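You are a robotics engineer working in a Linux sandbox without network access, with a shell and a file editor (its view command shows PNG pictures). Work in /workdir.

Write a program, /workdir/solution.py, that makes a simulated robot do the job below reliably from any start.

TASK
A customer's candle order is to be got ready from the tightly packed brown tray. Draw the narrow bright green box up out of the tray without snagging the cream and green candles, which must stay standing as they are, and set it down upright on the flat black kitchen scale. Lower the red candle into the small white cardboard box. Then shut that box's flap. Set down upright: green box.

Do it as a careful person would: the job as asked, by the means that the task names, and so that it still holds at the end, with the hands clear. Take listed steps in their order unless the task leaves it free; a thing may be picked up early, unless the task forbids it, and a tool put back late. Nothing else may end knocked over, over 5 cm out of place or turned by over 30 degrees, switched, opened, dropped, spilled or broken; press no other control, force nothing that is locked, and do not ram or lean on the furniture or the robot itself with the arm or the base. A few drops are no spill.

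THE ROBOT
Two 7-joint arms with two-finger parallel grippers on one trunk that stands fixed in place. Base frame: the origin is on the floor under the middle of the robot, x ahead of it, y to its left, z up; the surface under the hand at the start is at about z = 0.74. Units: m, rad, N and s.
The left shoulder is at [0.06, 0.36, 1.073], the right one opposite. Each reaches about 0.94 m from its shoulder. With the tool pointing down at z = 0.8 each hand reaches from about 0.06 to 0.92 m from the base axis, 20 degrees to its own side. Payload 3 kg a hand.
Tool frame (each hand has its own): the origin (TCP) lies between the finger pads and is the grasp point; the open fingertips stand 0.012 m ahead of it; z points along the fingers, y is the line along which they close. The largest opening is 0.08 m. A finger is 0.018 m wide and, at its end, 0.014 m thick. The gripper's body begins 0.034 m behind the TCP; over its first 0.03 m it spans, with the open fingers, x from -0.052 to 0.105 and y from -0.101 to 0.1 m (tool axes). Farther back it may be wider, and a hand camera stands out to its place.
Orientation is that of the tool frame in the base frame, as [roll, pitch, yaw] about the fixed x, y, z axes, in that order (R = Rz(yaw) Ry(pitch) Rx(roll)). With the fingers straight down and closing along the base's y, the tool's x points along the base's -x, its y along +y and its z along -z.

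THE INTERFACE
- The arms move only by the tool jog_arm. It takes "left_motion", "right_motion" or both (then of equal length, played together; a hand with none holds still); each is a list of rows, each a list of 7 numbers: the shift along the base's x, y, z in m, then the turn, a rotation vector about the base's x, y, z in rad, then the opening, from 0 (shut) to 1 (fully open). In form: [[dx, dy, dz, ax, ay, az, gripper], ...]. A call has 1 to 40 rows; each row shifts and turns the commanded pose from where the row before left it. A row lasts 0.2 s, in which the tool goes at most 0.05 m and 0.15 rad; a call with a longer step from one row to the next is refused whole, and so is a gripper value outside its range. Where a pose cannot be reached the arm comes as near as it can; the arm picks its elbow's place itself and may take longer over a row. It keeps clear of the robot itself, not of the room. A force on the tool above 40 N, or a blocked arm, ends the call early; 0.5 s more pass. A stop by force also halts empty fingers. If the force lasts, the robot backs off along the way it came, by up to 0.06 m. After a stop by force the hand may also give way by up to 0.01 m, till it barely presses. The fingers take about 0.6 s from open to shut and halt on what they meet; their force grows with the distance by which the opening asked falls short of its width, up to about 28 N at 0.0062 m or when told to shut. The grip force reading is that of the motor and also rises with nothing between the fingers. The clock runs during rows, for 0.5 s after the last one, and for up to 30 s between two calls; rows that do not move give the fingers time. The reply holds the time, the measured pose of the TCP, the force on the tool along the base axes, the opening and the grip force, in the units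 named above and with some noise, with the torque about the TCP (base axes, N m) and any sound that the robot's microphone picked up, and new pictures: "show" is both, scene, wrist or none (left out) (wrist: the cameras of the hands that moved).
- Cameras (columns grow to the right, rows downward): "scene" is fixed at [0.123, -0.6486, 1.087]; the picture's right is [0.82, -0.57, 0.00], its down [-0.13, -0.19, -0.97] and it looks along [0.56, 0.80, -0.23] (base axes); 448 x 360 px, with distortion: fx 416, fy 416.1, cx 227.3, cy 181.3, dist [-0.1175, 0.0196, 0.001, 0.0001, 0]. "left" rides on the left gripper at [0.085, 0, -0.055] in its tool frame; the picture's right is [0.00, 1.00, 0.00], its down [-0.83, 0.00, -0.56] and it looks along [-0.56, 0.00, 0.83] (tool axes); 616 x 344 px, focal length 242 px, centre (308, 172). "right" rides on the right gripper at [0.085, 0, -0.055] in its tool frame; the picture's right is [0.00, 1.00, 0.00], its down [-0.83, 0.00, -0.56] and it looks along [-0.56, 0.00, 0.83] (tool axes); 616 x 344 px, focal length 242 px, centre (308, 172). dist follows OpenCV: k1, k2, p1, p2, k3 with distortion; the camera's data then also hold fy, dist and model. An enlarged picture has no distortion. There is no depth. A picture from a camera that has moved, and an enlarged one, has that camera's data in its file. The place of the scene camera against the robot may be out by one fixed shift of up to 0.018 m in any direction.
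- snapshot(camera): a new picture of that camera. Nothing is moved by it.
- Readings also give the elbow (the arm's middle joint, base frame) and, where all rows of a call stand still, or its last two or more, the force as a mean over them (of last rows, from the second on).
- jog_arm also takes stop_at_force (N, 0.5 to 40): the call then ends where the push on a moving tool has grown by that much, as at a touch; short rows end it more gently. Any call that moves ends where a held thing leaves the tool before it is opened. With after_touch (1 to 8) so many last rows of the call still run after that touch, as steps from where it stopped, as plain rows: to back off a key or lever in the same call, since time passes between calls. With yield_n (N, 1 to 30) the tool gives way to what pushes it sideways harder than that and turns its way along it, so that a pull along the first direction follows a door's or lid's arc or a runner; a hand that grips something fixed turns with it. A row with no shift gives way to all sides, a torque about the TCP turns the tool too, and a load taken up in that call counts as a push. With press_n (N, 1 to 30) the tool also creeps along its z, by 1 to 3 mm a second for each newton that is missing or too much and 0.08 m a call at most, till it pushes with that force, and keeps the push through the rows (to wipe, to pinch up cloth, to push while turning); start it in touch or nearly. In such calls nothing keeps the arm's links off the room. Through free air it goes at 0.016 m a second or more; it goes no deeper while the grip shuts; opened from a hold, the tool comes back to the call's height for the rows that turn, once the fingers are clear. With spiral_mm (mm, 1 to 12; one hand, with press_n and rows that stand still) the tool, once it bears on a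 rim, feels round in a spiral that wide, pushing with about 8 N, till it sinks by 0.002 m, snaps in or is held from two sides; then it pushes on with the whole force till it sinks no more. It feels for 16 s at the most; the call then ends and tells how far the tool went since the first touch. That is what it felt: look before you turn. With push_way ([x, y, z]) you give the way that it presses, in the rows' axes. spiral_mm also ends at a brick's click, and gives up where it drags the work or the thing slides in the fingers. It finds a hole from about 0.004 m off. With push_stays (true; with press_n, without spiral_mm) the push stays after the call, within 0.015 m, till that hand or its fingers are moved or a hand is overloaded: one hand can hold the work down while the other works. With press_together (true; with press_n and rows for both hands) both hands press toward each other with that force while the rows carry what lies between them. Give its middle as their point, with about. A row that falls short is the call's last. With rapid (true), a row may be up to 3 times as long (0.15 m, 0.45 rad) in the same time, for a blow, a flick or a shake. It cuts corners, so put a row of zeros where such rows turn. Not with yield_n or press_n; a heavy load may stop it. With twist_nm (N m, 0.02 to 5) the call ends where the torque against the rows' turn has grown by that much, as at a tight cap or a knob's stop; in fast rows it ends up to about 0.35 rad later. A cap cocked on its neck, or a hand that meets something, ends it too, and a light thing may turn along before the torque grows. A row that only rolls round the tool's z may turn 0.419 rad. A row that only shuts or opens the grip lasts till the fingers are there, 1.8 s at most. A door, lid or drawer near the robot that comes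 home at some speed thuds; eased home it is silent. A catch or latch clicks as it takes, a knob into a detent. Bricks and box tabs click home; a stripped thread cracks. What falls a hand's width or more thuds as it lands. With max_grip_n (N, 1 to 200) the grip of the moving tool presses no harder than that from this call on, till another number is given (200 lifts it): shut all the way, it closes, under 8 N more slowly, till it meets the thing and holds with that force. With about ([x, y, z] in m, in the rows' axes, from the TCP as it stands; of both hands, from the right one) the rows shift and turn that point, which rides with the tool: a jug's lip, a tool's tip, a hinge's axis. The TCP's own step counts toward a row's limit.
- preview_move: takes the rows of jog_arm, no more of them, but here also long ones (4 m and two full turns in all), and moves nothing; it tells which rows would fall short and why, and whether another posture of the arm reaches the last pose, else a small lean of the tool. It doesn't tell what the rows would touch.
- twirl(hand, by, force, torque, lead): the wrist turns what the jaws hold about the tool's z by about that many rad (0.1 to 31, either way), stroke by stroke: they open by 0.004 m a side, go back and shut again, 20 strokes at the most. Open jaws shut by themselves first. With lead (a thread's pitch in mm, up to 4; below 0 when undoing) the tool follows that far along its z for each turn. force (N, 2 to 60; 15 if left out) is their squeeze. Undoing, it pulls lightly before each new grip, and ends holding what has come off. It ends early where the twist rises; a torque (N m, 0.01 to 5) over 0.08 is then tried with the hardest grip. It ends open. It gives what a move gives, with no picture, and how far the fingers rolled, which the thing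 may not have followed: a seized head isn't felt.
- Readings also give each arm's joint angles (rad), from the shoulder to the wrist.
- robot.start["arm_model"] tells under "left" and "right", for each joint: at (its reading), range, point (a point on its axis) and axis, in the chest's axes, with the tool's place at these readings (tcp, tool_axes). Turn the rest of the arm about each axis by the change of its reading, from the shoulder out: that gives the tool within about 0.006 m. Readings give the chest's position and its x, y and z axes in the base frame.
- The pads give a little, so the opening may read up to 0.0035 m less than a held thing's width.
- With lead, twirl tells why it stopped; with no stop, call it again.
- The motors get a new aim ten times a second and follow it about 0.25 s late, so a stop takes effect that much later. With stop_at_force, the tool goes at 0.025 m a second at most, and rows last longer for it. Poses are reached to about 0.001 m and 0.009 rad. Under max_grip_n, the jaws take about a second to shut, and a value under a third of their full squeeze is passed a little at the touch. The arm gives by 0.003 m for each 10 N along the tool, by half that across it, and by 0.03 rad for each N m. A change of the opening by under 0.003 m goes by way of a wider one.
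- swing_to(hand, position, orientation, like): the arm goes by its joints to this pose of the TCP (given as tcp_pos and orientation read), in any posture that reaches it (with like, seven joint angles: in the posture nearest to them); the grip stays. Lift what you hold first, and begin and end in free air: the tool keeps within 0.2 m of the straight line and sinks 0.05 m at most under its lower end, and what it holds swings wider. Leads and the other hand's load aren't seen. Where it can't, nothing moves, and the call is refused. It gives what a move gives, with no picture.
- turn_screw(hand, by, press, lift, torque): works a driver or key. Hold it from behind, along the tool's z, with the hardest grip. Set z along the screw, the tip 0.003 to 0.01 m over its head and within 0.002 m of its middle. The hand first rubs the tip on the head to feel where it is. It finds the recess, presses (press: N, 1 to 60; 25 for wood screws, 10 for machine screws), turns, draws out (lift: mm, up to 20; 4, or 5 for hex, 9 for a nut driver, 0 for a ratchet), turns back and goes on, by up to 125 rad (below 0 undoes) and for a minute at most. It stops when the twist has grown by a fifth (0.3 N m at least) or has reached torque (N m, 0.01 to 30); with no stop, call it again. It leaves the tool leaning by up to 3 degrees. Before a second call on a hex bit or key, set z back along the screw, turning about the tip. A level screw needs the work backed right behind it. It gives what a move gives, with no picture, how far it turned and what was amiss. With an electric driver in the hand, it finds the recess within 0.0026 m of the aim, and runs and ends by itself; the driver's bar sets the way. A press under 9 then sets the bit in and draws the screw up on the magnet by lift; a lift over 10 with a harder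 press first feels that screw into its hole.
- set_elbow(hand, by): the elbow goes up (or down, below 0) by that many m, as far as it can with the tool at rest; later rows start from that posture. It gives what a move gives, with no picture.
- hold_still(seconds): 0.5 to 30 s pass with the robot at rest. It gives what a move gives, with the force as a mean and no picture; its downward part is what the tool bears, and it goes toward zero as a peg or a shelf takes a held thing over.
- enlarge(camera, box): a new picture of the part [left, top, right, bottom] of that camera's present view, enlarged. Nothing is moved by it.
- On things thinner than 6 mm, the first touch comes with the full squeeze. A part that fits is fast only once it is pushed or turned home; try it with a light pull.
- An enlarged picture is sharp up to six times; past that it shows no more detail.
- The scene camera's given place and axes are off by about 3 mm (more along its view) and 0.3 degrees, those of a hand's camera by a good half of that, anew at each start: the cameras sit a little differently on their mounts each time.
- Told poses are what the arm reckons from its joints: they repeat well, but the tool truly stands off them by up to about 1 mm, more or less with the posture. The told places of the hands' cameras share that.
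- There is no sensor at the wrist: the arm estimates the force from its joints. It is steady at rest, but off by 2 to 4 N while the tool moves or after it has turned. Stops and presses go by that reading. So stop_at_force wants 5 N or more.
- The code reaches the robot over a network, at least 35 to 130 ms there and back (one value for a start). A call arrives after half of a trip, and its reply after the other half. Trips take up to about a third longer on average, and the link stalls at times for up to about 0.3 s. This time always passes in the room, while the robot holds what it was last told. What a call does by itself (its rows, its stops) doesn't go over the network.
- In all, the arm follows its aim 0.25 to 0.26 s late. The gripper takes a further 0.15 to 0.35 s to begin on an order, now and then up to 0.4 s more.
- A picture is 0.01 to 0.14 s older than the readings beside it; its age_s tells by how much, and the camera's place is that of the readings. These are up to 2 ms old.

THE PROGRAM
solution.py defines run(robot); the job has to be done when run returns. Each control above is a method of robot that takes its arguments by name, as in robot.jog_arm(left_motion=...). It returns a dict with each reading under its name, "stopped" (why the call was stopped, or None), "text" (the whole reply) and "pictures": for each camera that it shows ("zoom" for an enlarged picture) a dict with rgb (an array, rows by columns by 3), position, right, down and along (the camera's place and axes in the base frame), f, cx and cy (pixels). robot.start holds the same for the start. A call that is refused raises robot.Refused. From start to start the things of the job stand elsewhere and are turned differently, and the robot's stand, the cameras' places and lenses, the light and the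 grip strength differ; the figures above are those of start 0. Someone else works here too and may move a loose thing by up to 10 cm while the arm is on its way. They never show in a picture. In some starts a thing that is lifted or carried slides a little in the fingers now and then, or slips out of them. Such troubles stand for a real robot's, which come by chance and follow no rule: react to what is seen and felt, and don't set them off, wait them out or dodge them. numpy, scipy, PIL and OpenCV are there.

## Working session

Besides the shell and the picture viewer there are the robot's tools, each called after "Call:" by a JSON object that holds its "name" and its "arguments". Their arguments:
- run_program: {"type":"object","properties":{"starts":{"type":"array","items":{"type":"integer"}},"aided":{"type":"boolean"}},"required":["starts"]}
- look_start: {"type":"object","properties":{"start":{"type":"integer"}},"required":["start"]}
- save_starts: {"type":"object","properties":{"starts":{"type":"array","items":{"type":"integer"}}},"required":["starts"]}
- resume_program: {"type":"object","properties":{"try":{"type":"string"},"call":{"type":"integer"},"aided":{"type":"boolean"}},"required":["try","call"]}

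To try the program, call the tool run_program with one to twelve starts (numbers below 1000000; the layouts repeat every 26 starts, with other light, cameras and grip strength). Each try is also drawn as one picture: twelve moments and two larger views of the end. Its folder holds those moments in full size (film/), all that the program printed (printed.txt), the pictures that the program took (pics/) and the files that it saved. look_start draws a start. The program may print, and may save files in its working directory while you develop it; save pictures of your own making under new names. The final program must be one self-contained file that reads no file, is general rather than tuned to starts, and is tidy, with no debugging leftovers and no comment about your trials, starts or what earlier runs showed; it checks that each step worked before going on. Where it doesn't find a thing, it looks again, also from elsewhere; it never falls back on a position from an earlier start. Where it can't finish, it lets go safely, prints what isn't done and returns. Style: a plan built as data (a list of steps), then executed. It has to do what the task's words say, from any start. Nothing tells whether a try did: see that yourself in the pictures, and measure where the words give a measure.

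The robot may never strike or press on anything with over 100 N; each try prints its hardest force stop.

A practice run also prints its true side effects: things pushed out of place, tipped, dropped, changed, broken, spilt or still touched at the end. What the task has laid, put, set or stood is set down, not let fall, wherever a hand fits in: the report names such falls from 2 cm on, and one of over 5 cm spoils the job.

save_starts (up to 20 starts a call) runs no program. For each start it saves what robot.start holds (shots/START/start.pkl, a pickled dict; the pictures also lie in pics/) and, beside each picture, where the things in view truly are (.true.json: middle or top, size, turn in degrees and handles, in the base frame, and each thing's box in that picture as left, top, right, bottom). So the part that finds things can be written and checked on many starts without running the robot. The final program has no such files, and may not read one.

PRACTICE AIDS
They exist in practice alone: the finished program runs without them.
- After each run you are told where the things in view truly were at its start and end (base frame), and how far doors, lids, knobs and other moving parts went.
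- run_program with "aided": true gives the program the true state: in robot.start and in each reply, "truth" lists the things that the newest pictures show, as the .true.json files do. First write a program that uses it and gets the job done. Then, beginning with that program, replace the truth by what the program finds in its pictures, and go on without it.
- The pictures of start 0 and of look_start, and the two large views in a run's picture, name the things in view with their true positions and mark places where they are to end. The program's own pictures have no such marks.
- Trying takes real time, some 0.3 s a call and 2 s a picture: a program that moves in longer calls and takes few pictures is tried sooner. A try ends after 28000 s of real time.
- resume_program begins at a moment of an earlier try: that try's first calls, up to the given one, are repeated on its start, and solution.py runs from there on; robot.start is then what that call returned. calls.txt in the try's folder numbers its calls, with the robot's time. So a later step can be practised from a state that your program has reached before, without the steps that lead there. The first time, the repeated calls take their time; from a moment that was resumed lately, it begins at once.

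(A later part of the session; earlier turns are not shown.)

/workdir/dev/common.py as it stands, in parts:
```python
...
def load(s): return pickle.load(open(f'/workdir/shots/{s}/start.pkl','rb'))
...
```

Call:
{"name": "run_program", "arguments": {"starts": [1,2,4,7,8,9,10,17,18,23], "aided": true}}

```text
start 1: the program ran to its end; ended at 86 s after 51 calls; force stops 0; side effects: none; picture: runs/006_start1/film.png
truly, at the start (base frame, m): box of tea lights middle [0.71, -0.14, 0.826], turned -90.0 degrees; kitchen scale middle [0.48, -0.25, 0.749], turned 0.0 degrees; red pillar candle middle [0.71, -0.015, 0.779], turned -90.0 degrees; small white box inside top [0.445, 0.065, 0.743], turned -82.0 degrees; small white box front flap middle [0.4, 0.059, 0.864], turned to 92.0 degrees (shut 0.0, open 150.0); cream pillar candle middle [0.642, -0.09, 0.789], turned -90.0 degrees; cream pillar candle middle [0.799, -0.076, 0.789], turned 164.0 degrees; sewing machine winder spindle middle [0.64, 0.304, 1.046], turned to -0.0 degrees (shut 0.0, open 360.0); sewing machine bobbin winder middle [0.64, 0.312, 1.043], slid to 0.0 (shut 0.0, open 0.012); sewing machine stitch dial middle [0.587, 0.323, 0.98], turned to 0.0 degrees (shut 0.0, open 144.0); sewing machine hand wheel middle [0.665, 0.241, 0.98], turned to -0.0 degrees (shut 0.0, open 360.0); sewing machine reverse button middle [0.597, 0.281, 0.875], slid to -0.0 (shut 0.0, open 0.003); sewing machine start and stop button middle [0.594, 0.326, 0.875], slid to -0.0 (shut 0.0, open 0.003); small brown carton left flap middle [0.677, 0.225, 0.885], turned to 100.1 degrees (shut 0.0, open 150.0); sewing machine power switch middle [0.622, 0.245, 0.825], slid to 0.0 (shut 0.0, open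 0.014); sewing machine middle [0.644, 0.446, 0.908], turned -86.0 degrees
truly, at the end (base frame, m): box of tea lights middle [0.481, -0.25, 0.84], turned -90.0 degrees; kitchen scale middle [0.48, -0.25, 0.749], turned 0.0 degrees; red pillar candle middle [0.447, 0.065, 0.778], turned 89.0 degrees; small white box inside top [0.445, 0.065, 0.743], turned -82.0 degrees; small white box front flap middle [0.437, 0.064, 0.832], turned to -0.0 degrees (shut 0.0, open 150.0); cream pillar candle middle [0.643, -0.094, 0.789], turned -90.0 degrees; cream pillar candle middle [0.8, -0.08, 0.789], turned 164.0 degrees; small white box middle [0.445, 0.065, 0.782], turned -82.0 degrees; sewing machine hand wheel middle [0.665, 0.241, 0.98], turned to -0.0 degrees (shut 0.0, open 360.0); sewing machine stitch dial middle [0.587, 0.323, 0.98], turned to 0.0 degrees (shut 0.0, open 144.0); sewing machine reverse button middle [0.597, 0.281, 0.875], slid to -0.0 (shut 0.0, open 0.003); flat packet middle [0.462, -0.065, 0.749], turned -81.0 degrees; small brown carton left flap middle [0.677, 0.225, 0.885], turned to 100.1 degrees (shut 0.0, open 150.0); sewing machine power switch middle [0.622, 0.245, 0.825], slid to 0.0 (shut 0.0, open 0.014); sewing machine start and stop button middle [0.594, 0.326, 0.875], slid to -0.0 (shut 0.0, open 0.003); small brown carton middle [0.682, 0.161, 0.79], turned -86.0 degrees
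truly, parts that move: small white box front flap turns from 0 (shut) to 150 (open) degrees: 92 at the start, -0 to 92 on the way, -0 at the end; sewing machine winder spindle turns from 0 (shut) to 360 (open) degrees: -0 at the start, -0 to -0 on the way, -0 at the end; sewing machine bobbin winder slides from 0 (shut) to 12 (open) mm: 0 at the start, 0 to 0 on the way, 0 at the end; sewing machine stitch dial turns from 0 (shut) to 144 (open) degrees: 0 at the start, 0 to 0 on the way, 0 at the end; sewing machine hand wheel turns from 0 (shut) to 360 (open) degrees: -0 at the start, -0 to -0 on the way, -0 at the end; sewing machine reverse button slides from 0 (shut) to 3 (open) mm: -0 at the start, -0 to -0 on the way, -0 at the end; sewing machine start and stop button slides from 0 (shut) to 3 (open) mm: -0 at the start, -0 to -0 on the way, -0 at the end; small brown carton left flap turns from 0 (shut) to 150 (open) degrees: 100.1 at the start, 100.1 to 100.1 on the way, 100.1 at the end

start 2: the program ran to its end; ended at 90 s after 51 calls; force stops 0; side effects: none; picture: runs/006_start2/film.png
truly, at the start (base frame, m): box of tea lights middle [0.71, -0.09, 0.826], turned -90.0 degrees; kitchen scale middle [0.48, -0.2, 0.749], turned 0.0 degrees; red pillar candle middle [0.71, 0.035, 0.779], turned -90.0 degrees; small white box inside top [0.445, 0.115, 0.743], turned -82.0 degrees; small white box front flap middle [0.4, 0.109, 0.864], turned to 92.0 degrees (shut 0.0, open 150.0); cream pillar candle middle [0.613, 0.025, 0.789], turned -166.0 degrees; cream pillar candle middle [0.806, 0.04, 0.789], turned -55.0 degrees; sewing machine winder spindle middle [0.64, 0.354, 1.046], turned to -0.0 degrees (shut 0.0, open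 360.0); sewing machine bobbin winder middle [0.64, 0.362, 1.043], slid to 0.0 (shut 0.0, open 0.012); sewing machine stitch dial middle [0.587, 0.373, 0.98], turned to 0.0 degrees (shut 0.0, open 144.0); sewing machine hand wheel middle [0.665, 0.291, 0.98], turned to -0.0 degrees (shut 0.0, open 360.0); sewing machine reverse button middle [0.597, 0.331, 0.875], slid to -0.0 (shut 0.0, open 0.003); sewing machine start and stop button middle [0.594, 0.376, 0.875], slid to -0.0 (shut 0.0, open 0.003); small brown carton left flap middle [0.677, 0.275, 0.885], turned to 100.1 degrees (shut 0.0, open 150.0); sewing machine power switch middle [0.622, 0.295, 0.825], slid to 0.0 (shut 0.0, open 0.014); green pillar candle middle [0.642, -0.174, 0.799], turned -90.0 degrees
truly, at the end (base frame, m): box of tea lights middle [0.48, -0.201, 0.84], turned -90.0 degrees; kitchen scale middle [0.48, -0.2, 0.749], turned 0.0 degrees; red pillar candle middle [0.705, 0.031, 0.779], turned -93.0 degrees; small white box front flap middle [0.438, 0.114, 0.832], turned to -0.0 degrees (shut 0.0, open 150.0); cream pillar candle middle [0.613, 0.025, 0.789], turned -166.0 degrees; cream pillar candle middle [0.806, 0.04, 0.789], turned -55.0 degrees; small white box middle [0.447, 0.115, 0.782], turned -82.0 degrees; sewing machine hand wheel middle [0.665, 0.291, 0.98], turned to -0.0 degrees (shut 0.0, open 360.0); sewing machine stitch dial middle [0.587, 0.373, 0.98], turned to 0.0 degrees (shut 0.0, open 144.0); flat packet middle [0.462, -0.015, 0.749], turned -81.0 degrees; small brown carton left flap middle [0.677, 0.275, 0.885], turned to 100.1 degrees (shut 0.0, open 150.0); sewing machine start and stop button middle [0.594, 0.376, 0.875], slid to -0.0 (shut 0.0, open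 0.003); small brown carton middle [0.682, 0.211, 0.79], turned -86.0 degrees; cream pillar candle middle [0.642, -0.107, 0.789], turned -90.0 degrees; kitchen scale tare button middle [0.535, -0.286, 0.759], slid to -0.0 (shut 0.0, open 0.002); sewing machine plug middle [0.483, 0.403, 0.761], turned 20.0 degrees
truly, parts that move: small white box front flap turns from 0 (shut) to 150 (open) degrees: 92 at the start, -0 to 92 on the way, -0 at the end; sewing machine winder spindle turns from 0 (shut) to 360 (open) degrees: -0 at the start, -0 to -0 on the way, -0 at the end; sewing machine bobbin winder slides from 0 (shut) to 12 (open) mm: 0 at the start, 0 to 0 on the way, 0 at the end; sewing machine stitch dial turns from 0 (shut) to 144 (open) degrees: 0 at the start, 0 to 0 on the way, 0 at the end; sewing machine hand wheel turns from 0 (shut) to 360 (open) degrees: -0 at the start, -0 to -0 on the way, -0 at the end; sewing machine reverse button slides from 0 (shut) to 3 (open) mm: -0 at the start, -0 to -0 on the way, -0 at the end; sewing machine start and stop button slides from 0 (shut) to 3 (open) mm: -0 at the start, -0 to -0 on the way, -0 at the end; small brown carton left flap turns from 0 (shut) to 150 (open) degrees: 100.1 at the start, 100.1 to 100.1 on the way, 100.1 at the end

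start 4: the program ran to its end; ended at 92 s after 51 calls; force stops 0; side effects: none; picture: runs/006_start4/film.png
truly, at the start (base frame, m): box of tea lights middle [0.76, -0.04, 0.826], turned -90.0 degrees; kitchen scale middle [0.53, -0.15, 0.749], turned 0.0 degrees; red pillar candle middle [0.76, 0.085, 0.779], turned -90.0 degrees; small white box inside top [0.495, 0.165, 0.743], turned -82.0 degrees; small white box front flap middle [0.45, 0.159, 0.864], turned to 92.0 degrees (shut 0.0, open 150.0); cream pillar candle middle [0.692, 0.01, 0.789], turned -90.0 degrees; cream pillar candle middle [0.849, 0.106, 0.789], turned -12.0 degrees; sewing machine stitch dial middle [0.637, 0.423, 0.98], turned to 0.0 degrees (shut 0.0, open 144.0); sewing machine winder spindle middle [0.69, 0.404, 1.046], turned to -0.0 degrees (shut 0.0, open 360.0); sewing machine bobbin winder middle [0.69, 0.412, 1.043], slid to 0.0 (shut 0.0, open 0.012); sewing machine hand wheel middle [0.715, 0.341, 0.98], turned to -0.0 degrees (shut 0.0, open 360.0); green pillar candle middle [0.692, -0.124, 0.799], turned -90.0 degrees; sewing machine reverse button middle [0.647, 0.381, 0.875], slid to -0.0 (shut 0.0, open 0.003); kitchen scale tare button middle [0.585, -0.236, 0.759], slid to -0.0 (shut 0.0, open 0.002); cream pillar candle middle [0.692, -0.057, 0.789], turned -90.0 degrees; sewing machine start and stop button middle [0.644, 0.426, 0.875], slid to -0.0 (shut 0.0, open 0.003)
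truly, at the end (base frame, m): box of tea lights middle [0.532, -0.15, 0.84], turned -90.0 degrees; kitchen scale middle [0.53, -0.15, 0.749], turned 0.0 degrees; red pillar candle middle [0.498, 0.165, 0.778], turned 88.0 degrees; small white box front flap middle [0.487, 0.164, 0.832], turned to -0.0 degrees (shut 0.0, open 150.0); cream pillar candle middle [0.692, 0.008, 0.789], turned -90.0 degrees; cream pillar candle middle [0.85, 0.104, 0.789], turned -12.0 degrees; small white box middle [0.495, 0.165, 0.782], turned -82.0 degrees; sewing machine hand wheel middle [0.715, 0.341, 0.98], turned to -0.0 degrees (shut 0.0, open 360.0); flat packet middle [0.512, 0.035, 0.749], turned -81.0 degrees; sewing machine winder spindle middle [0.69, 0.404, 1.046], turned to -0.0 degrees (shut 0.0, open 360.0); small brown carton left flap middle [0.727, 0.325, 0.885], turned to 100.1 degrees (shut 0.0, open 150.0); sewing machine bobbin winder middle [0.69, 0.412, 1.043], slid to 0.0 (shut 0.0, open 0.012); small brown carton middle [0.732, 0.261, 0.79], turned -86.0 degrees; cream pillar candle middle [0.692, -0.059, 0.789], turned -90.0 degrees; sewing machine plug middle [0.533, 0.453, 0.761], turned 20.0 degrees; sewing machine cord middle [0.486, 0.314, 0.662]
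truly, parts that move: small white box front flap turns from 0 (shut) to 150 (open) degrees: 92 at the start, -0 to 92 on the way, -0 at the end; sewing machine stitch dial turns from 0 (shut) to 144 (open) degrees: 0 at the start, 0 to 0 on the way, 0 at the end; sewing machine winder spindle turns from 0 (shut) to 360 (open) degrees: -0 at the start, -0 to -0 on the way, -0 at the end; sewing machine bobbin winder slides from 0 (shut) to 12 (open) mm: 0 at the start, 0 to 0 on the way, 0 at the end; sewing machine hand wheel turns from 0 (shut) to 360 (open) degrees: -0 at the start, -0 to -0 on the way, -0 at the end; sewing machine reverse button slides from 0 (shut) to 3 (open) mm: -0 at the start, -0 to -0 on the way, -0 at the end; kitchen scale tare button slides from 0 (shut) to 2 (open) mm: -0 at the start, -0 to -0 on the way, -0 at the end; sewing machine start and stop button slides from 0 (shut) to 3 (open) mm: -0 at the start, -0 to -0 on the way, -0 at the end

start 7: the program ran to its end; ended at 87 s after 51 calls; force stops 0; side effects: none; picture: runs/006_start7/film.png
truly, at the start (base frame, m): box of tea lights middle [0.76, -0.04, 0.826], turned -90.0 degrees; kitchen scale middle [0.53, -0.15, 0.749], turned 0.0 degrees; red pillar candle middle [0.76, 0.085, 0.779], turned -90.0 degrees; small white box inside top [0.495, 0.165, 0.743], turned -82.0 degrees; small white box front flap middle [0.45, 0.159, 0.864], turned to 92.0 degrees (shut 0.0, open 150.0); cream pillar candle middle [0.846, 0.104, 0.789], turned 33.0 degrees; cream pillar candle middle [0.828, 0.01, 0.789], turned -90.0 degrees; sewing machine winder spindle middle [0.69, 0.404, 1.046], turned to -0.0 degrees (shut 0.0, open 360.0); sewing machine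 bobbin winder middle [0.69, 0.412, 1.043], slid to 0.0 (shut 0.0, open 0.012); sewing machine stitch dial middle [0.637, 0.423, 0.98], turned to 0.0 degrees (shut 0.0, open 144.0); sewing machine hand wheel middle [0.715, 0.341, 0.98], turned to -0.0 degrees (shut 0.0, open 360.0); sewing machine reverse button middle [0.647, 0.381, 0.875], slid to -0.0 (shut 0.0, open 0.003); kitchen scale tare button middle [0.585, -0.236, 0.759], slid to -0.0 (shut 0.0, open 0.002); sewing machine start and stop button middle [0.644, 0.426, 0.875], slid to -0.0 (shut 0.0, open 0.003); green pillar candle middle [0.692, -0.124, 0.799], turned -90.0 degrees; small brown carton left flap middle [0.727, 0.325, 0.885], turned to 100.1 degrees (shut 0.0, open 150.0)
truly, at the end (base frame, m): box of tea lights middle [0.53, -0.15, 0.84], turned -90.0 degrees; kitchen scale middle [0.53, -0.15, 0.749], turned 0.0 degrees; red pillar candle middle [0.496, 0.164, 0.778], turned 98.0 degrees; small white box front flap middle [0.487, 0.164, 0.832], turned to -0.0 degrees (shut 0.0, open 150.0); cream pillar candle middle [0.846, 0.104, 0.789], turned 33.0 degrees; cream pillar candle middle [0.828, 0.01, 0.789], turned -90.0 degrees; small white box middle [0.495, 0.165, 0.782], turned -82.0 degrees; sewing machine stitch dial middle [0.637, 0.423, 0.98], turned to 0.0 degrees (shut 0.0, open 144.0); sewing machine reverse button middle [0.647, 0.381, 0.875], slid to -0.0 (shut 0.0, open 0.003); flat packet middle [0.512, 0.035, 0.749], turned -81.0 degrees; sewing machine winder spindle middle [0.69, 0.404, 1.046], turned to -0.0 degrees (shut 0.0, open 360.0); small brown carton left flap middle [0.727, 0.325, 0.885], turned to 100.1 degrees (shut 0.0, open 150.0); sewing machine bobbin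 winder middle [0.69, 0.412, 1.043], slid to 0.0 (shut 0.0, open 0.012); sewing machine start and stop button middle [0.644, 0.426, 0.875], slid to -0.0 (shut 0.0, open 0.003); small brown carton middle [0.731, 0.261, 0.79], turned -86.0 degrees; cream pillar candle middle [0.692, -0.057, 0.789], turned -90.0 degrees
truly, parts that move: small white box front flap turns from 0 (shut) to 150 (open) degrees: 92 at the start, -0 to 92 on the way, -0 at the end; sewing machine winder spindle turns from 0 (shut) to 360 (open) degrees: -0 at the start, -0 to -0 on the way, -0 at the end; sewing machine bobbin winder slides from 0 (shut) to 12 (open) mm: 0 at the start, 0 to 0 on the way, 0 at the end; sewing machine stitch dial turns from 0 (shut) to 144 (open) degrees: 0 at the start, 0 to 0 on the way, 0 at the end; sewing machine hand wheel turns from 0 (shut) to 360 (open) degrees: -0 at the start, -0 to -0 on the way, -0 at the end; sewing machine reverse button slides from 0 (shut) to 3 (open) mm: -0 at the start, -0 to -0 on the way, -0 at the end; kitchen scale tare button slides from 0 (shut) to 2 (open) mm: -0 at the start, -0 to -0 on the way, -0 at the end; sewing machine start and stop button slides from 0 (shut) to 3 (open) mm: -0 at the start, -0 to -0 on the way, -0 at the end

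start 8: the program ran to its end; ended at 91 s after 51 calls; force stops 0; side effects: none; picture: runs/006_start8/film.png
truly, at the start (base frame, m): box of tea lights middle [0.71, -0.04, 0.826], turned -90.0 degrees; kitchen scale middle [0.48, -0.15, 0.749], turned 0.0 degrees; red pillar candle middle [0.71, 0.085, 0.779], turned -90.0 degrees; small white box inside top [0.445, 0.165, 0.743], turned -82.0 degrees; small white box front flap middle [0.4, 0.159, 0.864], turned to 92.0 degrees (shut 0.0, open 150.0); cream pillar candle middle [0.625, 0.056, 0.789], turned 51.0 degrees; cream pillar candle middle [0.778, 0.01, 0.789], turned -90.0 degrees; sewing machine winder spindle middle [0.64, 0.404, 1.046], turned to -0.0 degrees (shut 0.0, open 360.0); sewing machine bobbin winder middle [0.64, 0.412, 1.043], slid to 0.0 (shut 0.0, open 0.012); sewing machine stitch dial middle [0.587, 0.423, 0.98], turned to 0.0 degrees (shut 0.0, open 144.0); sewing machine hand wheel middle [0.665, 0.341, 0.98], turned to -0.0 degrees (shut 0.0, open 360.0); sewing machine reverse button middle [0.597, 0.381, 0.875], slid to -0.0 (shut 0.0, open 0.003); green pillar candle middle [0.642, -0.124, 0.799], turned -90.0 degrees; sewing machine start and stop button middle [0.594, 0.426, 0.875], slid to -0.0 (shut 0.0, open 0.003); cream pillar candle middle [0.642, -0.057, 0.789], turned -90.0 degrees; small brown carton left flap middle [0.677, 0.325, 0.885], turned to 100.1 degrees (shut 0.0, open 150.0)
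truly, at the end (base frame, m): box of tea lights middle [0.481, -0.15, 0.84], turned -90.0 degrees; kitchen scale middle [0.48, -0.15, 0.749], turned 0.0 degrees; red pillar candle middle [0.447, 0.165, 0.778], turned 116.0 degrees; small white box front flap middle [0.437, 0.164, 0.832], turned to -0.0 degrees (shut 0.0, open 150.0); cream pillar candle middle [0.625, 0.055, 0.789], turned 52.0 degrees; cream pillar candle middle [0.778, 0.009, 0.789], turned -90.0 degrees; small white box middle [0.445, 0.165, 0.782], turned -82.0 degrees; sewing machine hand wheel middle [0.665, 0.341, 0.98], turned to -0.0 degrees (shut 0.0, open 360.0); flat packet middle [0.462, 0.035, 0.749], turned -81.0 degrees; sewing machine winder spindle middle [0.64, 0.404, 1.046], turned to -0.0 degrees (shut 0.0, open 360.0); small brown carton left flap middle [0.677, 0.325, 0.885], turned to 100.1 degrees (shut 0.0, open 150.0); sewing machine bobbin winder middle [0.64, 0.412, 1.043], slid to 0.0 (shut 0.0, open 0.012); sewing machine power switch middle [0.622, 0.345, 0.825], slid to 0.0 (shut 0.0, open 0.014); small brown carton middle [0.682, 0.261, 0.79], turned -86.0 degrees; cream pillar candle middle [0.642, -0.058, 0.789], turned -90.0 degrees; sewing machine plug middle [0.483, 0.453, 0.761], turned 20.0 degrees
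truly, parts that move: small white box front flap turns from 0 (shut) to 150 (open) degrees: 92 at the start, -0 to 92 on the way, -0 at the end; sewing machine winder spindle turns from 0 (shut) to 360 (open) degrees: -0 at the start, -0 to -0 on the way, -0 at the end; sewing machine bobbin winder slides from 0 (shut) to 12 (open) mm: 0 at the start, 0 to 0 on the way, 0 at the end; sewing machine stitch dial turns from 0 (shut) to 144 (open) degrees: 0 at the start, 0 to 0 on the way, 0 at the end; sewing machine hand wheel turns from 0 (shut) to 360 (open) degrees: -0 at the start, -0 to -0 on the way, -0 at the end; sewing machine reverse button slides from 0 (shut) to 3 (open) mm: -0 at the start, -0 to -0 on the way, -0 at the end; sewing machine start and stop button slides from 0 (shut) to 3 (open) mm: -0 at the start, -0 to -0 on the way, -0 at the end; small brown carton left flap turns from 0 (shut) to 150 (open) degrees: 100.1 at the start, 100.1 to 100.1 on the way, 100.1 at the end

start 9: the program ran to its end; ended at 87 s after 51 calls; force stops 0; side effects: none; picture: runs/006_start9/film.png
truly, at the start (base frame, m): box of tea lights middle [0.76, -0.14, 0.826], turned -90.0 degrees; kitchen scale middle [0.53, -0.25, 0.749], turned 0.0 degrees; red pillar candle middle [0.76, -0.015, 0.779], turned -90.0 degrees; small white box inside top [0.495, 0.065, 0.743], turned -82.0 degrees; small white box front flap middle [0.45, 0.059, 0.864], turned to 92.0 degrees (shut 0.0, open 150.0); cream pillar candle middle [0.692, -0.09, 0.789], turned -90.0 degrees; cream pillar candle middle [0.852, -0.061, 0.789], turned -107.0 degrees; sewing machine stitch dial middle [0.637, 0.323, 0.98], turned to 0.0 degrees (shut 0.0, open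 144.0); sewing machine hand wheel middle [0.715, 0.241, 0.98], turned to -0.0 degrees (shut 0.0, open 360.0); sewing machine reverse button middle [0.647, 0.281, 0.875], slid to -0.0 (shut 0.0, open 0.003); sewing machine start and stop button middle [0.644, 0.326, 0.875], slid to -0.0 (shut 0.0, open 0.003); small brown carton left flap middle [0.727, 0.225, 0.885], turned to 100.1 degrees (shut 0.0, open 150.0); sewing machine power switch middle [0.672, 0.245, 0.825], slid to 0.0 (shut 0.0, open 0.014); small white box middle [0.495, 0.065, 0.782], turned -82.0 degrees; sewing machine plug middle [0.533, 0.353, 0.761], turned 20.0 degrees; sewing machine middle [0.694, 0.446, 0.908], turned -86.0 degrees
truly, at the end (base frame, m): box of tea lights middle [0.53, -0.251, 0.84], turned -90.0 degrees; kitchen scale middle [0.53, -0.25, 0.749], turned 0.0 degrees; red pillar candle middle [0.496, 0.064, 0.778], turned 88.0 degrees; small white box inside top [0.495, 0.065, 0.743], turned -82.0 degrees; small white box front flap middle [0.487, 0.064, 0.832], turned to -0.0 degrees (shut 0.0, open 150.0); cream pillar candle middle [0.694, -0.095, 0.789], turned -90.0 degrees; cream pillar candle middle [0.854, -0.067, 0.789], turned -107.0 degrees; small white box middle [0.495, 0.065, 0.782], turned -82.0 degrees; sewing machine hand wheel middle [0.715, 0.241, 0.98], turned to -0.0 degrees (shut 0.0, open 360.0); sewing machine stitch dial middle [0.637, 0.323, 0.98], turned to 0.0 degrees (shut 0.0, open 144.0); sewing machine reverse button middle [0.647, 0.281, 0.875], slid to -0.0 (shut 0.0, open 0.003); flat packet middle [0.512, -0.065, 0.749], turned -81.0 degrees; small brown carton left flap middle [0.727, 0.225, 0.885], turned to 100.1 degrees (shut 0.0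, open 150.0); sewing machine power switch middle [0.672, 0.245, 0.825], slid to 0.0 (shut 0.0, open 0.014); sewing machine start and stop button middle [0.644, 0.326, 0.875], slid to -0.0 (shut 0.0, open 0.003); small brown carton middle [0.732, 0.161, 0.79], turned -86.0 degrees
truly, parts that move: small white box front flap turns from 0 (shut) to 150 (open) degrees: 92 at the start, -0 to 92 on the way, -0 at the end; sewing machine stitch dial turns from 0 (shut) to 144 (open) degrees: 0 at the start, 0 to 0 on the way, 0 at the end; sewing machine hand wheel turns from 0 (shut) to 360 (open) degrees: -0 at the start, -0 to -0 on the way, -0 at the end; sewing machine reverse button slides from 0 (shut) to 3 (open) mm: -0 at the start, -0 to -0 on the way, -0 at the end; sewing machine start and stop button slides from 0 (shut) to 3 (open) mm: -0 at the start, -0 to -0 on the way, -0 at the end; small brown carton left flap turns from 0 (shut) to 150 (open) degrees: 100.1 at the start, 100.1 to 100.1 on the way, 100.1 at the end; sewing machine power switch slides from 0 (shut) to 14 (open) mm: 0 at the start, 0 to 0 on the way, 0 at the end; kitchen scale tare button slides from 0 (shut) to 2 (open) mm: -0 at the start, -0 to -0 on the way, -0 at the end

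start 10: the program ran to its end; ended at 88 s after 51 calls; force stops 0; side effects: none; picture: runs/006_start10/film.png
truly, at the start (base frame, m): box of tea lights middle [0.76, -0.09, 0.826], turned -90.0 degrees; kitchen scale middle [0.53, -0.2, 0.749], turned 0.0 degrees; red pillar candle middle [0.76, 0.035, 0.779], turned -90.0 degrees; small white box inside top [0.495, 0.115, 0.743], turned -82.0 degrees; small white box front flap middle [0.45, 0.109, 0.864], turned to 92.0 degrees (shut 0.0, open 150.0); cream pillar candle middle [0.669, -0.016, 0.789], turned -160.0 degrees; cream pillar candle middle [0.828, -0.04, 0.789], turned -90.0 degrees; sewing machine stitch dial middle [0.637, 0.373, 0.98], turned to 0.0 degrees (shut 0.0, open 144.0); sewing machine winder spindle middle [0.69, 0.354, 1.046], turned to -0.0 degrees (shut 0.0, open 360.0); sewing machine bobbin winder middle [0.69, 0.362, 1.043], slid to 0.0 (shut 0.0, open 0.012); sewing machine reverse button middle [0.647, 0.331, 0.875], slid to -0.0 (shut 0.0, open 0.003); sewing machine hand wheel middle [0.715, 0.291, 0.98], turned to -0.0 degrees (shut 0.0, open 360.0); green pillar candle middle [0.692, -0.174, 0.799], turned -90.0 degrees; sewing machine start and stop button middle [0.644, 0.376, 0.875], slid to -0.0 (shut 0.0, open 0.003); small white box middle [0.495, 0.115, 0.782], turned -82.0 degrees; cream pillar candle middle [0.692, -0.107, 0.789], turned -90.0 degrees
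truly, at the end (base frame, m): box of tea lights middle [0.53, -0.2, 0.84], turned -90.0 degrees; kitchen scale middle [0.53, -0.2, 0.749], turned 0.0 degrees; red pillar candle middle [0.498, 0.114, 0.778], turned 106.0 degrees; small white box inside top [0.495, 0.115, 0.743], turned -82.0 degrees; small white box front flap middle [0.487, 0.114, 0.832], turned to -0.0 degrees (shut 0.0, open 150.0); cream pillar candle middle [0.669, -0.018, 0.789], turned -160.0 degrees; cream pillar candle middle [0.828, -0.042, 0.789], turned -90.0 degrees; small white box middle [0.495, 0.115, 0.782], turned -82.0 degrees; sewing machine hand wheel middle [0.715, 0.291, 0.98], turned to -0.0 degrees (shut 0.0, open 360.0); flat packet middle [0.512, -0.015, 0.749], turned -81.0 degrees; sewing machine winder spindle middle [0.69, 0.354, 1.046], turned to -0.0 degrees (shut 0.0, open 360.0); small brown carton left flap middle [0.727, 0.275, 0.885], turned to 100.1 degrees (shut 0.0, open 150.0); sewing machine bobbin winder middle [0.69, 0.362, 1.043], slid to 0.0 (shut 0.0, open 0.012); sewing machine power switch middle [0.672, 0.295, 0.825], slid to 0.0 (shut 0.0, open 0.014); small brown carton middle [0.732, 0.211, 0.79], turned -86.0 degrees; cream pillar candle middle [0.692, -0.109, 0.789], turned -90.0 degrees
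truly, parts that move: small white box front flap turns from 0 (shut) to 150 (open) degrees: 92 at the start, -0 to 92 on the way, -0 at the end; sewing machine stitch dial turns from 0 (shut) to 144 (open) degrees: 0 at the start, 0 to 0 on the way, 0 at the end; sewing machine winder spindle turns from 0 (shut) to 360 (open) degrees: -0 at the start, -0 to -0 on the way, -0 at the end; sewing machine bobbin winder slides from 0 (shut) to 12 (open) mm: 0 at the start, 0 to 0 on the way, 0 at the end; sewing machine reverse button slides from 0 (shut) to 3 (open) mm: -0 at the start, -0 to -0 on the way, -0 at the end; sewing machine hand wheel turns from 0 (shut) to 360 (open) degrees: -0 at the start, -0 to -0 on the way, -0 at the end; sewing machine start and stop button slides from 0 (shut) to 3 (open) mm: -0 at the start, -0 to -0 on the way, -0 at the end; kitchen scale tare button slides from 0 (shut) to 2 (open) mm: -0 at the start, -0 to -0 on the way, -0 at the end

start 17: the program ran to its end; ended at 92 s after 51 calls; force stops 0; side effects: pillar candle was dropped, not set down; picture: runs/006_start17/film.png
truly, at the start (base frame, m): box of tea lights middle [0.76, -0.14, 0.826], turned -90.0 degrees; kitchen scale middle [0.53, -0.25, 0.749], turned 0.0 degrees; red pillar candle middle [0.76, -0.015, 0.779], turned -90.0 degrees; small white box inside top [0.495, 0.065, 0.743], turned -82.0 degrees; small white box front flap middle [0.45, 0.059, 0.864], turned to 92.0 degrees (shut 0.0, open 150.0); cream pillar candle middle [0.665, -0.072, 0.789], turned -11.0 degrees; cream pillar candle middle [0.854, -0.078, 0.789], turned -169.0 degrees; sewing machine stitch dial middle [0.637, 0.323, 0.98], turned to 0.0 degrees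 (shut 0.0, open 144.0); sewing machine bobbin winder middle [0.69, 0.312, 1.043], slid to 0.0 (shut 0.0, open 0.012); sewing machine hand wheel middle [0.715, 0.241, 0.98], turned to -0.0 degrees (shut 0.0, open 360.0); sewing machine reverse button middle [0.647, 0.281, 0.875], slid to -0.0 (shut 0.0, open 0.003); sewing machine start and stop button middle [0.644, 0.326, 0.875], slid to -0.0 (shut 0.0, open 0.003); small brown carton left flap middle [0.727, 0.225, 0.885], turned to 100.1 degrees (shut 0.0, open 150.0); sewing machine power switch middle [0.672, 0.245, 0.825], slid to 0.0 (shut 0.0, open 0.014); sewing machine plug middle [0.533, 0.353, 0.761], turned 20.0 degrees; sewing machine middle [0.694, 0.446, 0.908], turned -86.0 degrees
truly, at the end (base frame, m): box of tea lights middle [0.53, -0.25, 0.84], turned -90.0 degrees; kitchen scale middle [0.53, -0.25, 0.749], turned 0.0 degrees; red pillar candle middle [0.759, -0.012, 0.779], turned -79.0 degrees; small white box inside top [0.5, 0.066, 0.743], turned -82.0 degrees; small white box front flap middle [0.492, 0.064, 0.832], turned to -0.0 degrees (shut 0.0, open 150.0); cream pillar candle middle [0.665, -0.074, 0.789], turned -11.0 degrees; cream pillar candle middle [0.854, -0.08, 0.789], turned -169.0 degrees; small white box middle [0.5, 0.066, 0.782], turned -82.0 degrees; sewing machine hand wheel middle [0.715, 0.241, 0.98], turned to -0.0 degrees (shut 0.0, open 360.0); sewing machine stitch dial middle [0.637, 0.323, 0.98], turned to 0.0 degrees (shut 0.0, open 144.0); flat packet middle [0.512, -0.065, 0.749], turned -81.0 degrees; small brown carton left flap middle [0.727, 0.225, 0.885], turned to 100.1 degrees (shut 0.0, open 150.0); sewing machine start and stop button middle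 [0.644, 0.326, 0.875], slid to -0.0 (shut 0.0, open 0.003); small brown carton middle [0.732, 0.161, 0.79], turned -86.0 degrees; cream pillar candle middle [0.692, -0.159, 0.789], turned -90.0 degrees; sewing machine plug middle [0.533, 0.353, 0.761], turned 20.0 degrees
truly, parts that move: small white box front flap turns from 0 (shut) to 150 (open) degrees: 92 at the start, -0 to 92 on the way, -0 at the end; sewing machine stitch dial turns from 0 (shut) to 144 (open) degrees: 0 at the start, 0 to 0 on the way, 0 at the end; sewing machine bobbin winder slides from 0 (shut) to 12 (open) mm: 0 at the start, 0 to 0 on the way, 0 at the end; sewing machine hand wheel turns from 0 (shut) to 360 (open) degrees: -0 at the start, -0 to -0 on the way, -0 at the end; sewing machine reverse button slides from 0 (shut) to 3 (open) mm: -0 at the start, -0 to -0 on the way, -0 at the end; sewing machine start and stop button slides from 0 (shut) to 3 (open) mm: -0 at the start, -0 to -0 on the way, -0 at the end; small brown carton left flap turns from 0 (shut) to 150 (open) degrees: 100.1 at the start, 100.1 to 100.1 on the way, 100.1 at the end; sewing machine power switch slides from 0 (shut) to 14 (open) mm: 0 at the start, 0 to 0 on the way, 0 at the end

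start 18: the program ran to its end; ended at 88 s after 51 calls; force stops 1, the hardest at 48 N; side effects: none; picture: runs/006_start18/film.png
truly, at the start (base frame, m): box of tea lights middle [0.71, -0.09, 0.826], turned -90.0 degrees; kitchen scale middle [0.48, -0.2, 0.749], turned 0.0 degrees; red pillar candle middle [0.71, 0.035, 0.779], turned -90.0 degrees; small white box inside top [0.445, 0.115, 0.743], turned -82.0 degrees; small white box front flap middle [0.4, 0.109, 0.864], turned to 92.0 degrees (shut 0.0, open 150.0); cream pillar candle middle [0.621, 0.04, 0.789], turned 33.0 degrees; cream pillar candle middle [0.793, -0.022, 0.789], turned -167.0 degrees; sewing machine stitch dial middle [0.587, 0.373, 0.98], turned to 0.0 degrees (shut 0.0, open 144.0); sewing machine hand wheel middle [0.665, 0.291, 0.98], turned to -0.0 degrees (shut 0.0, open 360.0); sewing machine reverse button middle [0.597, 0.331, 0.875], slid to -0.0 (shut 0.0, open 0.003); sewing machine start and stop button middle [0.594, 0.376, 0.875], slid to -0.0 (shut 0.0, open 0.003); small brown carton left flap middle [0.677, 0.275, 0.885], turned to 100.1 degrees (shut 0.0, open 150.0); sewing machine power switch middle [0.622, 0.295, 0.825], slid to 0.0 (shut 0.0, open 0.014); sewing machine middle [0.644, 0.496, 0.908], turned -86.0 degrees; sewing machine plug middle [0.483, 0.403, 0.761], turned 20.0 degrees; green pillar candle middle [0.642, -0.174, 0.799], turned -90.0 degrees
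truly, at the end (base frame, m): box of tea lights middle [0.713, -0.09, 0.826], turned -91.0 degrees; kitchen scale middle [0.48, -0.2, 0.749], turned 0.0 degrees; red pillar candle middle [0.71, 0.035, 0.779], turned -90.0 degrees; small white box front flap middle [0.438, 0.114, 0.832], turned to -0.0 degrees (shut 0.0, open 150.0); cream pillar candle middle [0.621, 0.04, 0.789], turned 33.0 degrees; cream pillar candle middle [0.793, -0.022, 0.789], turned -167.0 degrees; small white box middle [0.446, 0.115, 0.782], turned -82.0 degrees; sewing machine hand wheel middle [0.665, 0.291, 0.98], turned to -0.0 degrees (shut 0.0, open 360.0); sewing machine stitch dial middle [0.587, 0.373, 0.98], turned to 0.0 degrees (shut 0.0, open 144.0); sewing machine reverse button middle [0.597, 0.331, 0.875], slid to -0.0 (shut 0.0, open 0.003); flat packet middle [0.462, -0.015, 0.749], turned -81.0 degrees; small brown carton left flap middle [0.677, 0.275, 0.885], turned to 100.1 degrees (shut 0.0, open 150.0); sewing machine power switch middle [0.622, 0.295, 0.825], slid to 0.0 (shut 0.0, open 0.014); sewing machine start and stop button middle [0.594, 0.376, 0.875], slid to -0.0 (shut 0.0, open 0.003); small brown carton middle [0.682, 0.211, 0.79], turned -86.0 degrees; cream pillar candle middle [0.642, -0.107, 0.789], turned -90.0 degrees
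truly, parts that move: small white box front flap turns from 0 (shut) to 150 (open) degrees: 92 at the start, -0 to 92 on the way, -0 at the end; sewing machine stitch dial turns from 0 (shut) to 144 (open) degrees: 0 at the start, 0 to 0 on the way, 0 at the end; sewing machine hand wheel turns from 0 (shut) to 360 (open) degrees: -0 at the start, -0 to -0 on the way, -0 at the end; sewing machine reverse button slides from 0 (shut) to 3 (open) mm: -0 at the start, -0 to -0 on the way, -0 at the end; sewing machine start and stop button slides from 0 (shut) to 3 (open) mm: -0 at the start, -0 to -0 on the way, -0 at the end; small brown carton left flap turns from 0 (shut) to 150 (open) degrees: 100.1 at the start, 100.1 to 100.1 on the way, 100.1 at the end; sewing machine power switch slides from 0 (shut) to 14 (open) mm: 0 at the start, 0 to 0 on the way, 0 at the end; kitchen scale tare button slides from 0 (shut) to 2 (open) mm: -0 at the start, -0 to -0 on the way, -0 at the end

start 23: the program ran to its end; ended at 87 s after 51 calls; force stops 0; side effects: none; picture: runs/006_start23/film.png
truly, at the start (base frame, m): box of tea lights middle [0.76, -0.09, 0.826], turned -90.0 degrees; kitchen scale middle [0.53, -0.2, 0.749], turned 0.0 degrees; red pillar candle middle [0.76, 0.035, 0.779], turned -90.0 degrees; small white box front flap middle [0.45, 0.109, 0.864], turned to 92.0 degrees (shut 0.0, open 150.0); cream pillar candle middle [0.838, 0.056, 0.789], turned -101.0 degrees; cream pillar candle middle [0.828, -0.04, 0.789], turned -90.0 degrees; sewing machine winder spindle middle [0.69, 0.354, 1.046], turned to -0.0 degrees (shut 0.0, open 360.0); sewing machine bobbin winder middle [0.69, 0.362, 1.043], slid to 0.0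 (shut 0.0, open 0.012); sewing machine hand wheel middle [0.715, 0.291, 0.98], turned to -0.0 degrees (shut 0.0, open 360.0); sewing machine stitch dial middle [0.637, 0.373, 0.98], turned to 0.0 degrees (shut 0.0, open 144.0); sewing machine reverse button middle [0.647, 0.331, 0.875], slid to -0.0 (shut 0.0, open 0.003); small brown carton left flap middle [0.727, 0.275, 0.885], turned to 100.1 degrees (shut 0.0, open 150.0); sewing machine start and stop button middle [0.644, 0.376, 0.875], slid to -0.0 (shut 0.0, open 0.003); sewing machine power switch middle [0.672, 0.295, 0.825], slid to 0.0 (shut 0.0, open 0.014); green pillar candle middle [0.692, -0.174, 0.799], turned -90.0 degrees; sewing machine middle [0.694, 0.496, 0.908], turned -86.0 degrees
truly, at the end (base frame, m): box of tea lights middle [0.53, -0.2, 0.84], turned -90.0 degrees; kitchen scale middle [0.53, -0.2, 0.749], turned 0.0 degrees; red pillar candle middle [0.498, 0.116, 0.778], turned 98.0 degrees; small white box front flap middle [0.487, 0.114, 0.832], turned to -0.0 degrees (shut 0.0, open 150.0); cream pillar candle middle [0.838, 0.054, 0.789], turned -101.0 degrees; cream pillar candle middle [0.828, -0.042, 0.789], turned -90.0 degrees; small white box middle [0.495, 0.115, 0.782], turned -82.0 degrees; sewing machine hand wheel middle [0.715, 0.291, 0.98], turned to -0.0 degrees (shut 0.0, open 360.0); sewing machine stitch dial middle [0.637, 0.373, 0.98], turned to 0.0 degrees (shut 0.0, open 144.0); sewing machine reverse button middle [0.647, 0.331, 0.875], slid to -0.0 (shut 0.0, open 0.003); flat packet middle [0.512, -0.015, 0.749], turned -81.0 degrees; sewing machine winder spindle middle [0.69, 0.354, 1.046], turned to -0.0 degrees (shut 0.0, open 360.0); small brown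 carton left flap middle [0.727, 0.275, 0.885], turned to 100.1 degrees (shut 0.0, open 150.0); sewing machine bobbin winder middle [0.69, 0.362, 1.043], slid to 0.0 (shut 0.0, open 0.012); sewing machine power switch middle [0.672, 0.295, 0.825], slid to 0.0 (shut 0.0, open 0.014); sewing machine start and stop button middle [0.644, 0.376, 0.875], slid to -0.0 (shut 0.0, open 0.003)
truly, parts that move: small white box front flap turns from 0 (shut) to 150 (open) degrees: 92 at the start, -0 to 92 on the way, -0 at the end; sewing machine winder spindle turns from 0 (shut) to 360 (open) degrees: -0 at the start, -0 to -0 on the way, -0 at the end; sewing machine bobbin winder slides from 0 (shut) to 12 (open) mm: 0 at the start, 0 to 0 on the way, 0 at the end; sewing machine hand wheel turns from 0 (shut) to 360 (open) degrees: -0 at the start, -0 to -0 on the way, -0 at the end; sewing machine stitch dial turns from 0 (shut) to 144 (open) degrees: 0 at the start, 0 to 0 on the way, 0 at the end; sewing machine reverse button slides from 0 (shut) to 3 (open) mm: -0 at the start, -0 to -0 on the way, -0 at the end; small brown carton left flap turns from 0 (shut) to 150 (open) degrees: 100.1 at the start, 100.1 to 100.1 on the way, 100.1 at the end; sewing machine start and stop button slides from 0 (shut) to 3 (open) mm: -0 at the start, -0 to -0 on the way, -0 at the end
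```

```bash
cd /workdir; cat > dev/show.py <<'E'
import pickle,sys,numpy as np
d=sys.argv[1]; a,b=int(sys.argv[2]),int(sys.argv[3]); h=sys.argv[4]; names=sys.argv[5:]
rec=pickle.load(open(f'/workdir/runs/{d}/rec.pkl','rb'))
for i,r in enumerate(rec[a:b+1],a):
    if h+'_tcp_pos' not in r: continue
    out=[]
    for t in r.get('truth') or []:
        if any(n in t['name'] for n in names) and 'centre' in t: out.append((t['name'][:3],*t['centre'],t.get('yaw'),t.get('tilt',t.get('now'))))
    print(i,r['time'],r[h+'_tcp_pos'],'F',r[h+'_wrist_force'],'o',r[h+'_opening'],r[h+'_grip_force'],(r['stopped'] or '')[:95],str(out).replace(', ',',').replace("'",''))
E
python3 dev/show.py 006_start2 24 31 left red;echo; python3 dev/show.py 006_start17 24 31 left red; echo; python3 dev/show.py 006_start18 6 14 right tea; echo; python3 dev/show.py 006_start9 21 27 left red cream; grep -h "heard" runs/006_start{2,17,18}/log.txt | cut -c1-200; grep -h "red psi\|green lean" runs/006_*/log.txt | cut -c1-50 | paste - -
```

```text
24 42.8 [0.7115, 0.0355, 0.8023] F [0.2, -0.2, 0.3] o 0.08 0.0  [(red,0.71,0.035,0.779,-90.0,0)]
25 44.8 [0.7114, 0.0352, 0.8024] F [0.4, -1.7, -0.7] o 0.0592 42.9  [(red,0.71,0.035,0.779,-90.0,0)]
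26 46.2 [0.7095, 0.0355, 0.8212] F [0.0, -1.2, -2.2] o 0.0592 43.4  [(red,0.708,0.036,0.798,-90.0,0)]
27 48.1 [0.71, 0.0351, 0.8952] F [-0.7, 0.1, 0.5] o 0.0 31.7 stopped in row 7 (left hand): the held thing left the tool; the commanded pose is now the measu [(red,0.705,0.031,0.779,-93.0,0)]
28 49.4 [0.7099, 0.035, 0.8939] F [0.4, 0.0, -1.3] o 0.0 32.2  [(red,0.705,0.031,0.779,-93.0,0)]
30 52.0 [0.6026, 0.0796, 0.9321] F [1.7, 0.9, 0.8] o 0.0 32.8  [(red,0.705,0.031,0.779,-93.0,0)]
31 54.8 [0.4963, 0.1228, 0.9318] F [2.4, 1.3, 1.0] o 0.0 32.0  [(red,0.705,0.031,0.779,-93.0,0)]

24 44.2 [0.7595, -0.015, 0.8033] F [0.9, 1.5, -0.5] o 0.08 0.1  [(red,0.76,-0.015,0.779,-90.0,0)]
25 46.2 [0.7595, -0.0145, 0.8035] F [-0.1, 1.6, 3.7] o 0.0594 21.5  [(red,0.76,-0.015,0.779,-90.0,0)]
26 47.6 [0.7594, -0.0146, 0.8199] F [-0.3, 0.2, -4.1] o 0.0594 21.2  [(red,0.76,-0.015,0.796,-90.0,1)]
27 50.2 [0.7605, -0.0148, 0.9326] F [0.2, 0.7, -1.9] o 0.0 16.5 stopped in row 8 (left hand): the held thing left the tool; the commanded pose is now the measu [(red,0.759,-0.012,0.779,-79.0,0)]
28 51.4 [0.7605, -0.0148, 0.9325] F [0.7, 0.9, -2.5] o 0.0 16.5  [(red,0.759,-0.012,0.779,-79.0,0)]
30 54.5 [0.6536, 0.0283, 0.9325] F [0.5, 0.4, -0.8] o 0.0 16.8  [(red,0.759,-0.012,0.779,-79.0,0)]
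31 57.5 [0.5472, 0.0724, 0.9325] F [1.8, -0.3, -1.4] o 0.0 16.4  [(red,0.759,-0.012,0.779,-79.0,0)]

6 9.4 [0.7093, -0.0903, 0.9265] F [-4.7, -0.9, 1.8] o 0.08 0.0  [(box,0.71,-0.09,0.826,-90.0,0)]
7 12.0 [0.71, -0.0901, 0.8811] F [0.3, 0.8, 0.3] o 0.08 0.1  [(box,0.71,-0.09,0.826,-90.0,0)]
8 14.0 [0.7103, -0.0901, 0.8812] F [0.4, 1.2, 0.2] o 0.06 41.9  [(box,0.71,-0.09,0.826,-90.0,0)]
9 15.4 [0.7099, -0.0899, 0.9013] F [-0.1, 0.9, -7.1] o 0.06 42.2  [(box,0.71,-0.09,0.847,-90.0,0)]
10 17.3 [0.7099, -0.0899, 0.955] F [-0.2, 0.0, 0.4] o 0.0 32.4 stopped in row 7 (right hand): the held thing left the tool; the commanded pose is now the meas [(box,0.71,-0.089,0.826,-90.0,0)]
11 18.4 [0.7101, -0.0898, 0.9543] F [-0.4, 0.1, 0.3] o 0.0 32.4  [(box,0.71,-0.089,0.826,-90.0,0)]
13 21.3 [0.4804, -0.1998, 1.0109] F [0.2, 0.9, -1.5] o 0.0 32.4  [(box,0.71,-0.089,0.826,-90.0,0)]

21 35.4 [0.6998, -0.0141, 1.0002] F [-1.1, -0.6, -0.7] o 0.08 0.2  [(red,0.76,-0.015,0.779,-90.0,0),(cre,0.692,-0.09,0.789,-90.0,0),(cre,0.852,-0.061,0.789,-107.0,0),(cre,0.692,-0.157,0.789,-90.0,0),(cre,0.828,-0.157,0.789,-90.0,0)]
22 36.8 [0.7607, -0.016, 0.9215] F [-1.4, 0.6, -1.1] o 0.08 0.1  [(red,0.76,-0.015,0.779,-90.0,0),(cre,0.692,-0.09,0.789,-90.0,0),(cre,0.852,-0.061,0.789,-107.0,0),(cre,0.828,-0.157,0.789,-90.0,0),(cre,0.692,-0.157,0.789,-90.0,0),(cre,0.76,-0.257,0.789,-90.0,0)]
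23 37.9 [0.7601, -0.0153, 0.8521] F [-1.1, 0.0, -1.2] o 0.08 0.0  [(red,0.76,-0.015,0.779,-90.0,0),(cre,0.692,-0.09,0.789,-90.0,0),(cre,0.852,-0.061,0.789,-107.0,0),(cre,0.692,-0.157,0.789,-90.0,0),(cre,0.828,-0.157,0.789,-90.0,0),(cre,0.76,-0.257,0.789,-90.0,0)]
24 40.7 [0.7603, -0.0147, 0.8041] F [-0.5, 1.1, 4.7] o 0.08 0.1  [(red,0.76,-0.015,0.779,-90.0,0),(cre,0.692,-0.09,0.789,-90.0,0),(cre,0.852,-0.061,0.789,-107.0,0),(cre,0.692,-0.157,0.789,-90.0,0),(cre,0.828,-0.157,0.789,-90.0,0),(cre,0.76,-0.257,0.789,-90.0,0)]
25 42.6 [0.7606, -0.0146, 0.8046] F [1.1, 1.5, 6.1] o 0.0589 23.1  [(red,0.76,-0.015,0.779,-90.0,0),(cre,0.694,-0.095,0.789,-90.0,0),(cre,0.854,-0.067,0.789,-107.0,0),(cre,0.693,-0.162,0.789,-90.0,0),(cre,0.829,-0.163,0.789,-90.0,0),(cre,0.761,-0.262,0.789,-90.0,0)]
26 44.0 [0.7593, -0.0148, 0.8181] F [1.5, 0.0, -2.4] o 0.0589 22.9  [(red,0.759,-0.015,0.792,-90.0,1),(cre,0.694,-0.095,0.789,-90.0,0),(cre,0.854,-0.067,0.789,-107.0,0),(cre,0.693,-0.162,0.789,-90.0,0),(cre,0.829,-0.163,0.789,-90.0,0),(cre,0.761,-0.262,0.789,-90.0,0)]
27 46.1 [0.7598, -0.0146, 0.9315] F [1.1, -0.2, -1.5] o 0.0589 23.2  [(red,0.759,-0.015,0.906,-90.0,0),(cre,0.694,-0.095,0.789,-90.0,0),(cre,0.854,-0.067,0.789,-107.0,0),(cre,0.693,-0.162,0.789,-90.0,0),(cre,0.829,-0.163,0.789,-90.0,0),(cre,0.761,-0.262,0.789,-90.0,0)]
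48 jog_arm 86.3 stopped in row 8 (left hand): the force on the tool changed by as much as was asked; the commanded pose now lies on the row's line, as far along as the tool got ['heard: thud'] [('ront
go left [0.4492 0.1158 0.8374] err [-0.0006 -0.0003  0.0082] ang 0.0027 F [-1.3, -0.3, 1.4] open 0.0404 t 86.3 stopped in row 8 (left hand): the force on the tool changed by as much as was asked; the 
48 jog_arm 88.5 stopped in row 7 (left hand): the force on the tool changed by as much as was asked; the commanded pose now lies on the row's line, as far along as the tool got ['heard: thud'] [('ront
go left [0.5002 0.0656 0.8381] err [ 0.     -0.0001  0.0074] ang 0.0033 F [-1.0, -0.9, -1.0] open 0.0402 t 88.5 stopped in row 7 (left hand): the force on the tool changed by as much as was asked; the
48 jog_arm 84.8 stopped in row 7 (left hand): the force on the tool changed by as much as was asked; the commanded pose now lies on the row's line, as far along as the tool got ['heard: thud'] [('ront
go left [0.4493 0.1159 0.8378] err [-0.0002  0.0001  0.0079] ang 0.0043 F [0.6, 0.9, 0.7] open 0.0403 t 84.8 stopped in row 7 (left hand): the force on the tool changed by as much as was asked; the co
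green lean 0.0 0.028000000000000004	red psi 190.0 0.02075647309857187 0.08949924233774
green lean 0.0 0.028000000000000004	red psi 172.0 0.02143606341019613 0.07730701111925
green lean 0.0 0.028000000000000004	red psi 176.0 0.020737825685196228 0.0531157738674
green lean 0.0 0.028000000000000004	red psi 140.0 0.013338812152445971 0.1225666425954
green lean 0.0 0.028000000000000004	red psi 148.0 0.01844918256529776 0.12361240951766
green lean 0.0 0.028000000000000004	red psi 180.0 0.024773472509752367 0.0749974127796
green lean 0.0 0.028000000000000004	red psi 190.0 0.020756473098571843 0.0919562015459
green lean 0.0 0.028000000000000004	red psi 180.0 0.026125886270524753 0.0955757254905
green lean 0.0 0.028000000000000004	red psi 162.0 0.013852466805183782 0.1443204641634
green lean 0.0 0.028000000000000004	red psi 190.0 0.02075647309857184 0.04717041713093
```

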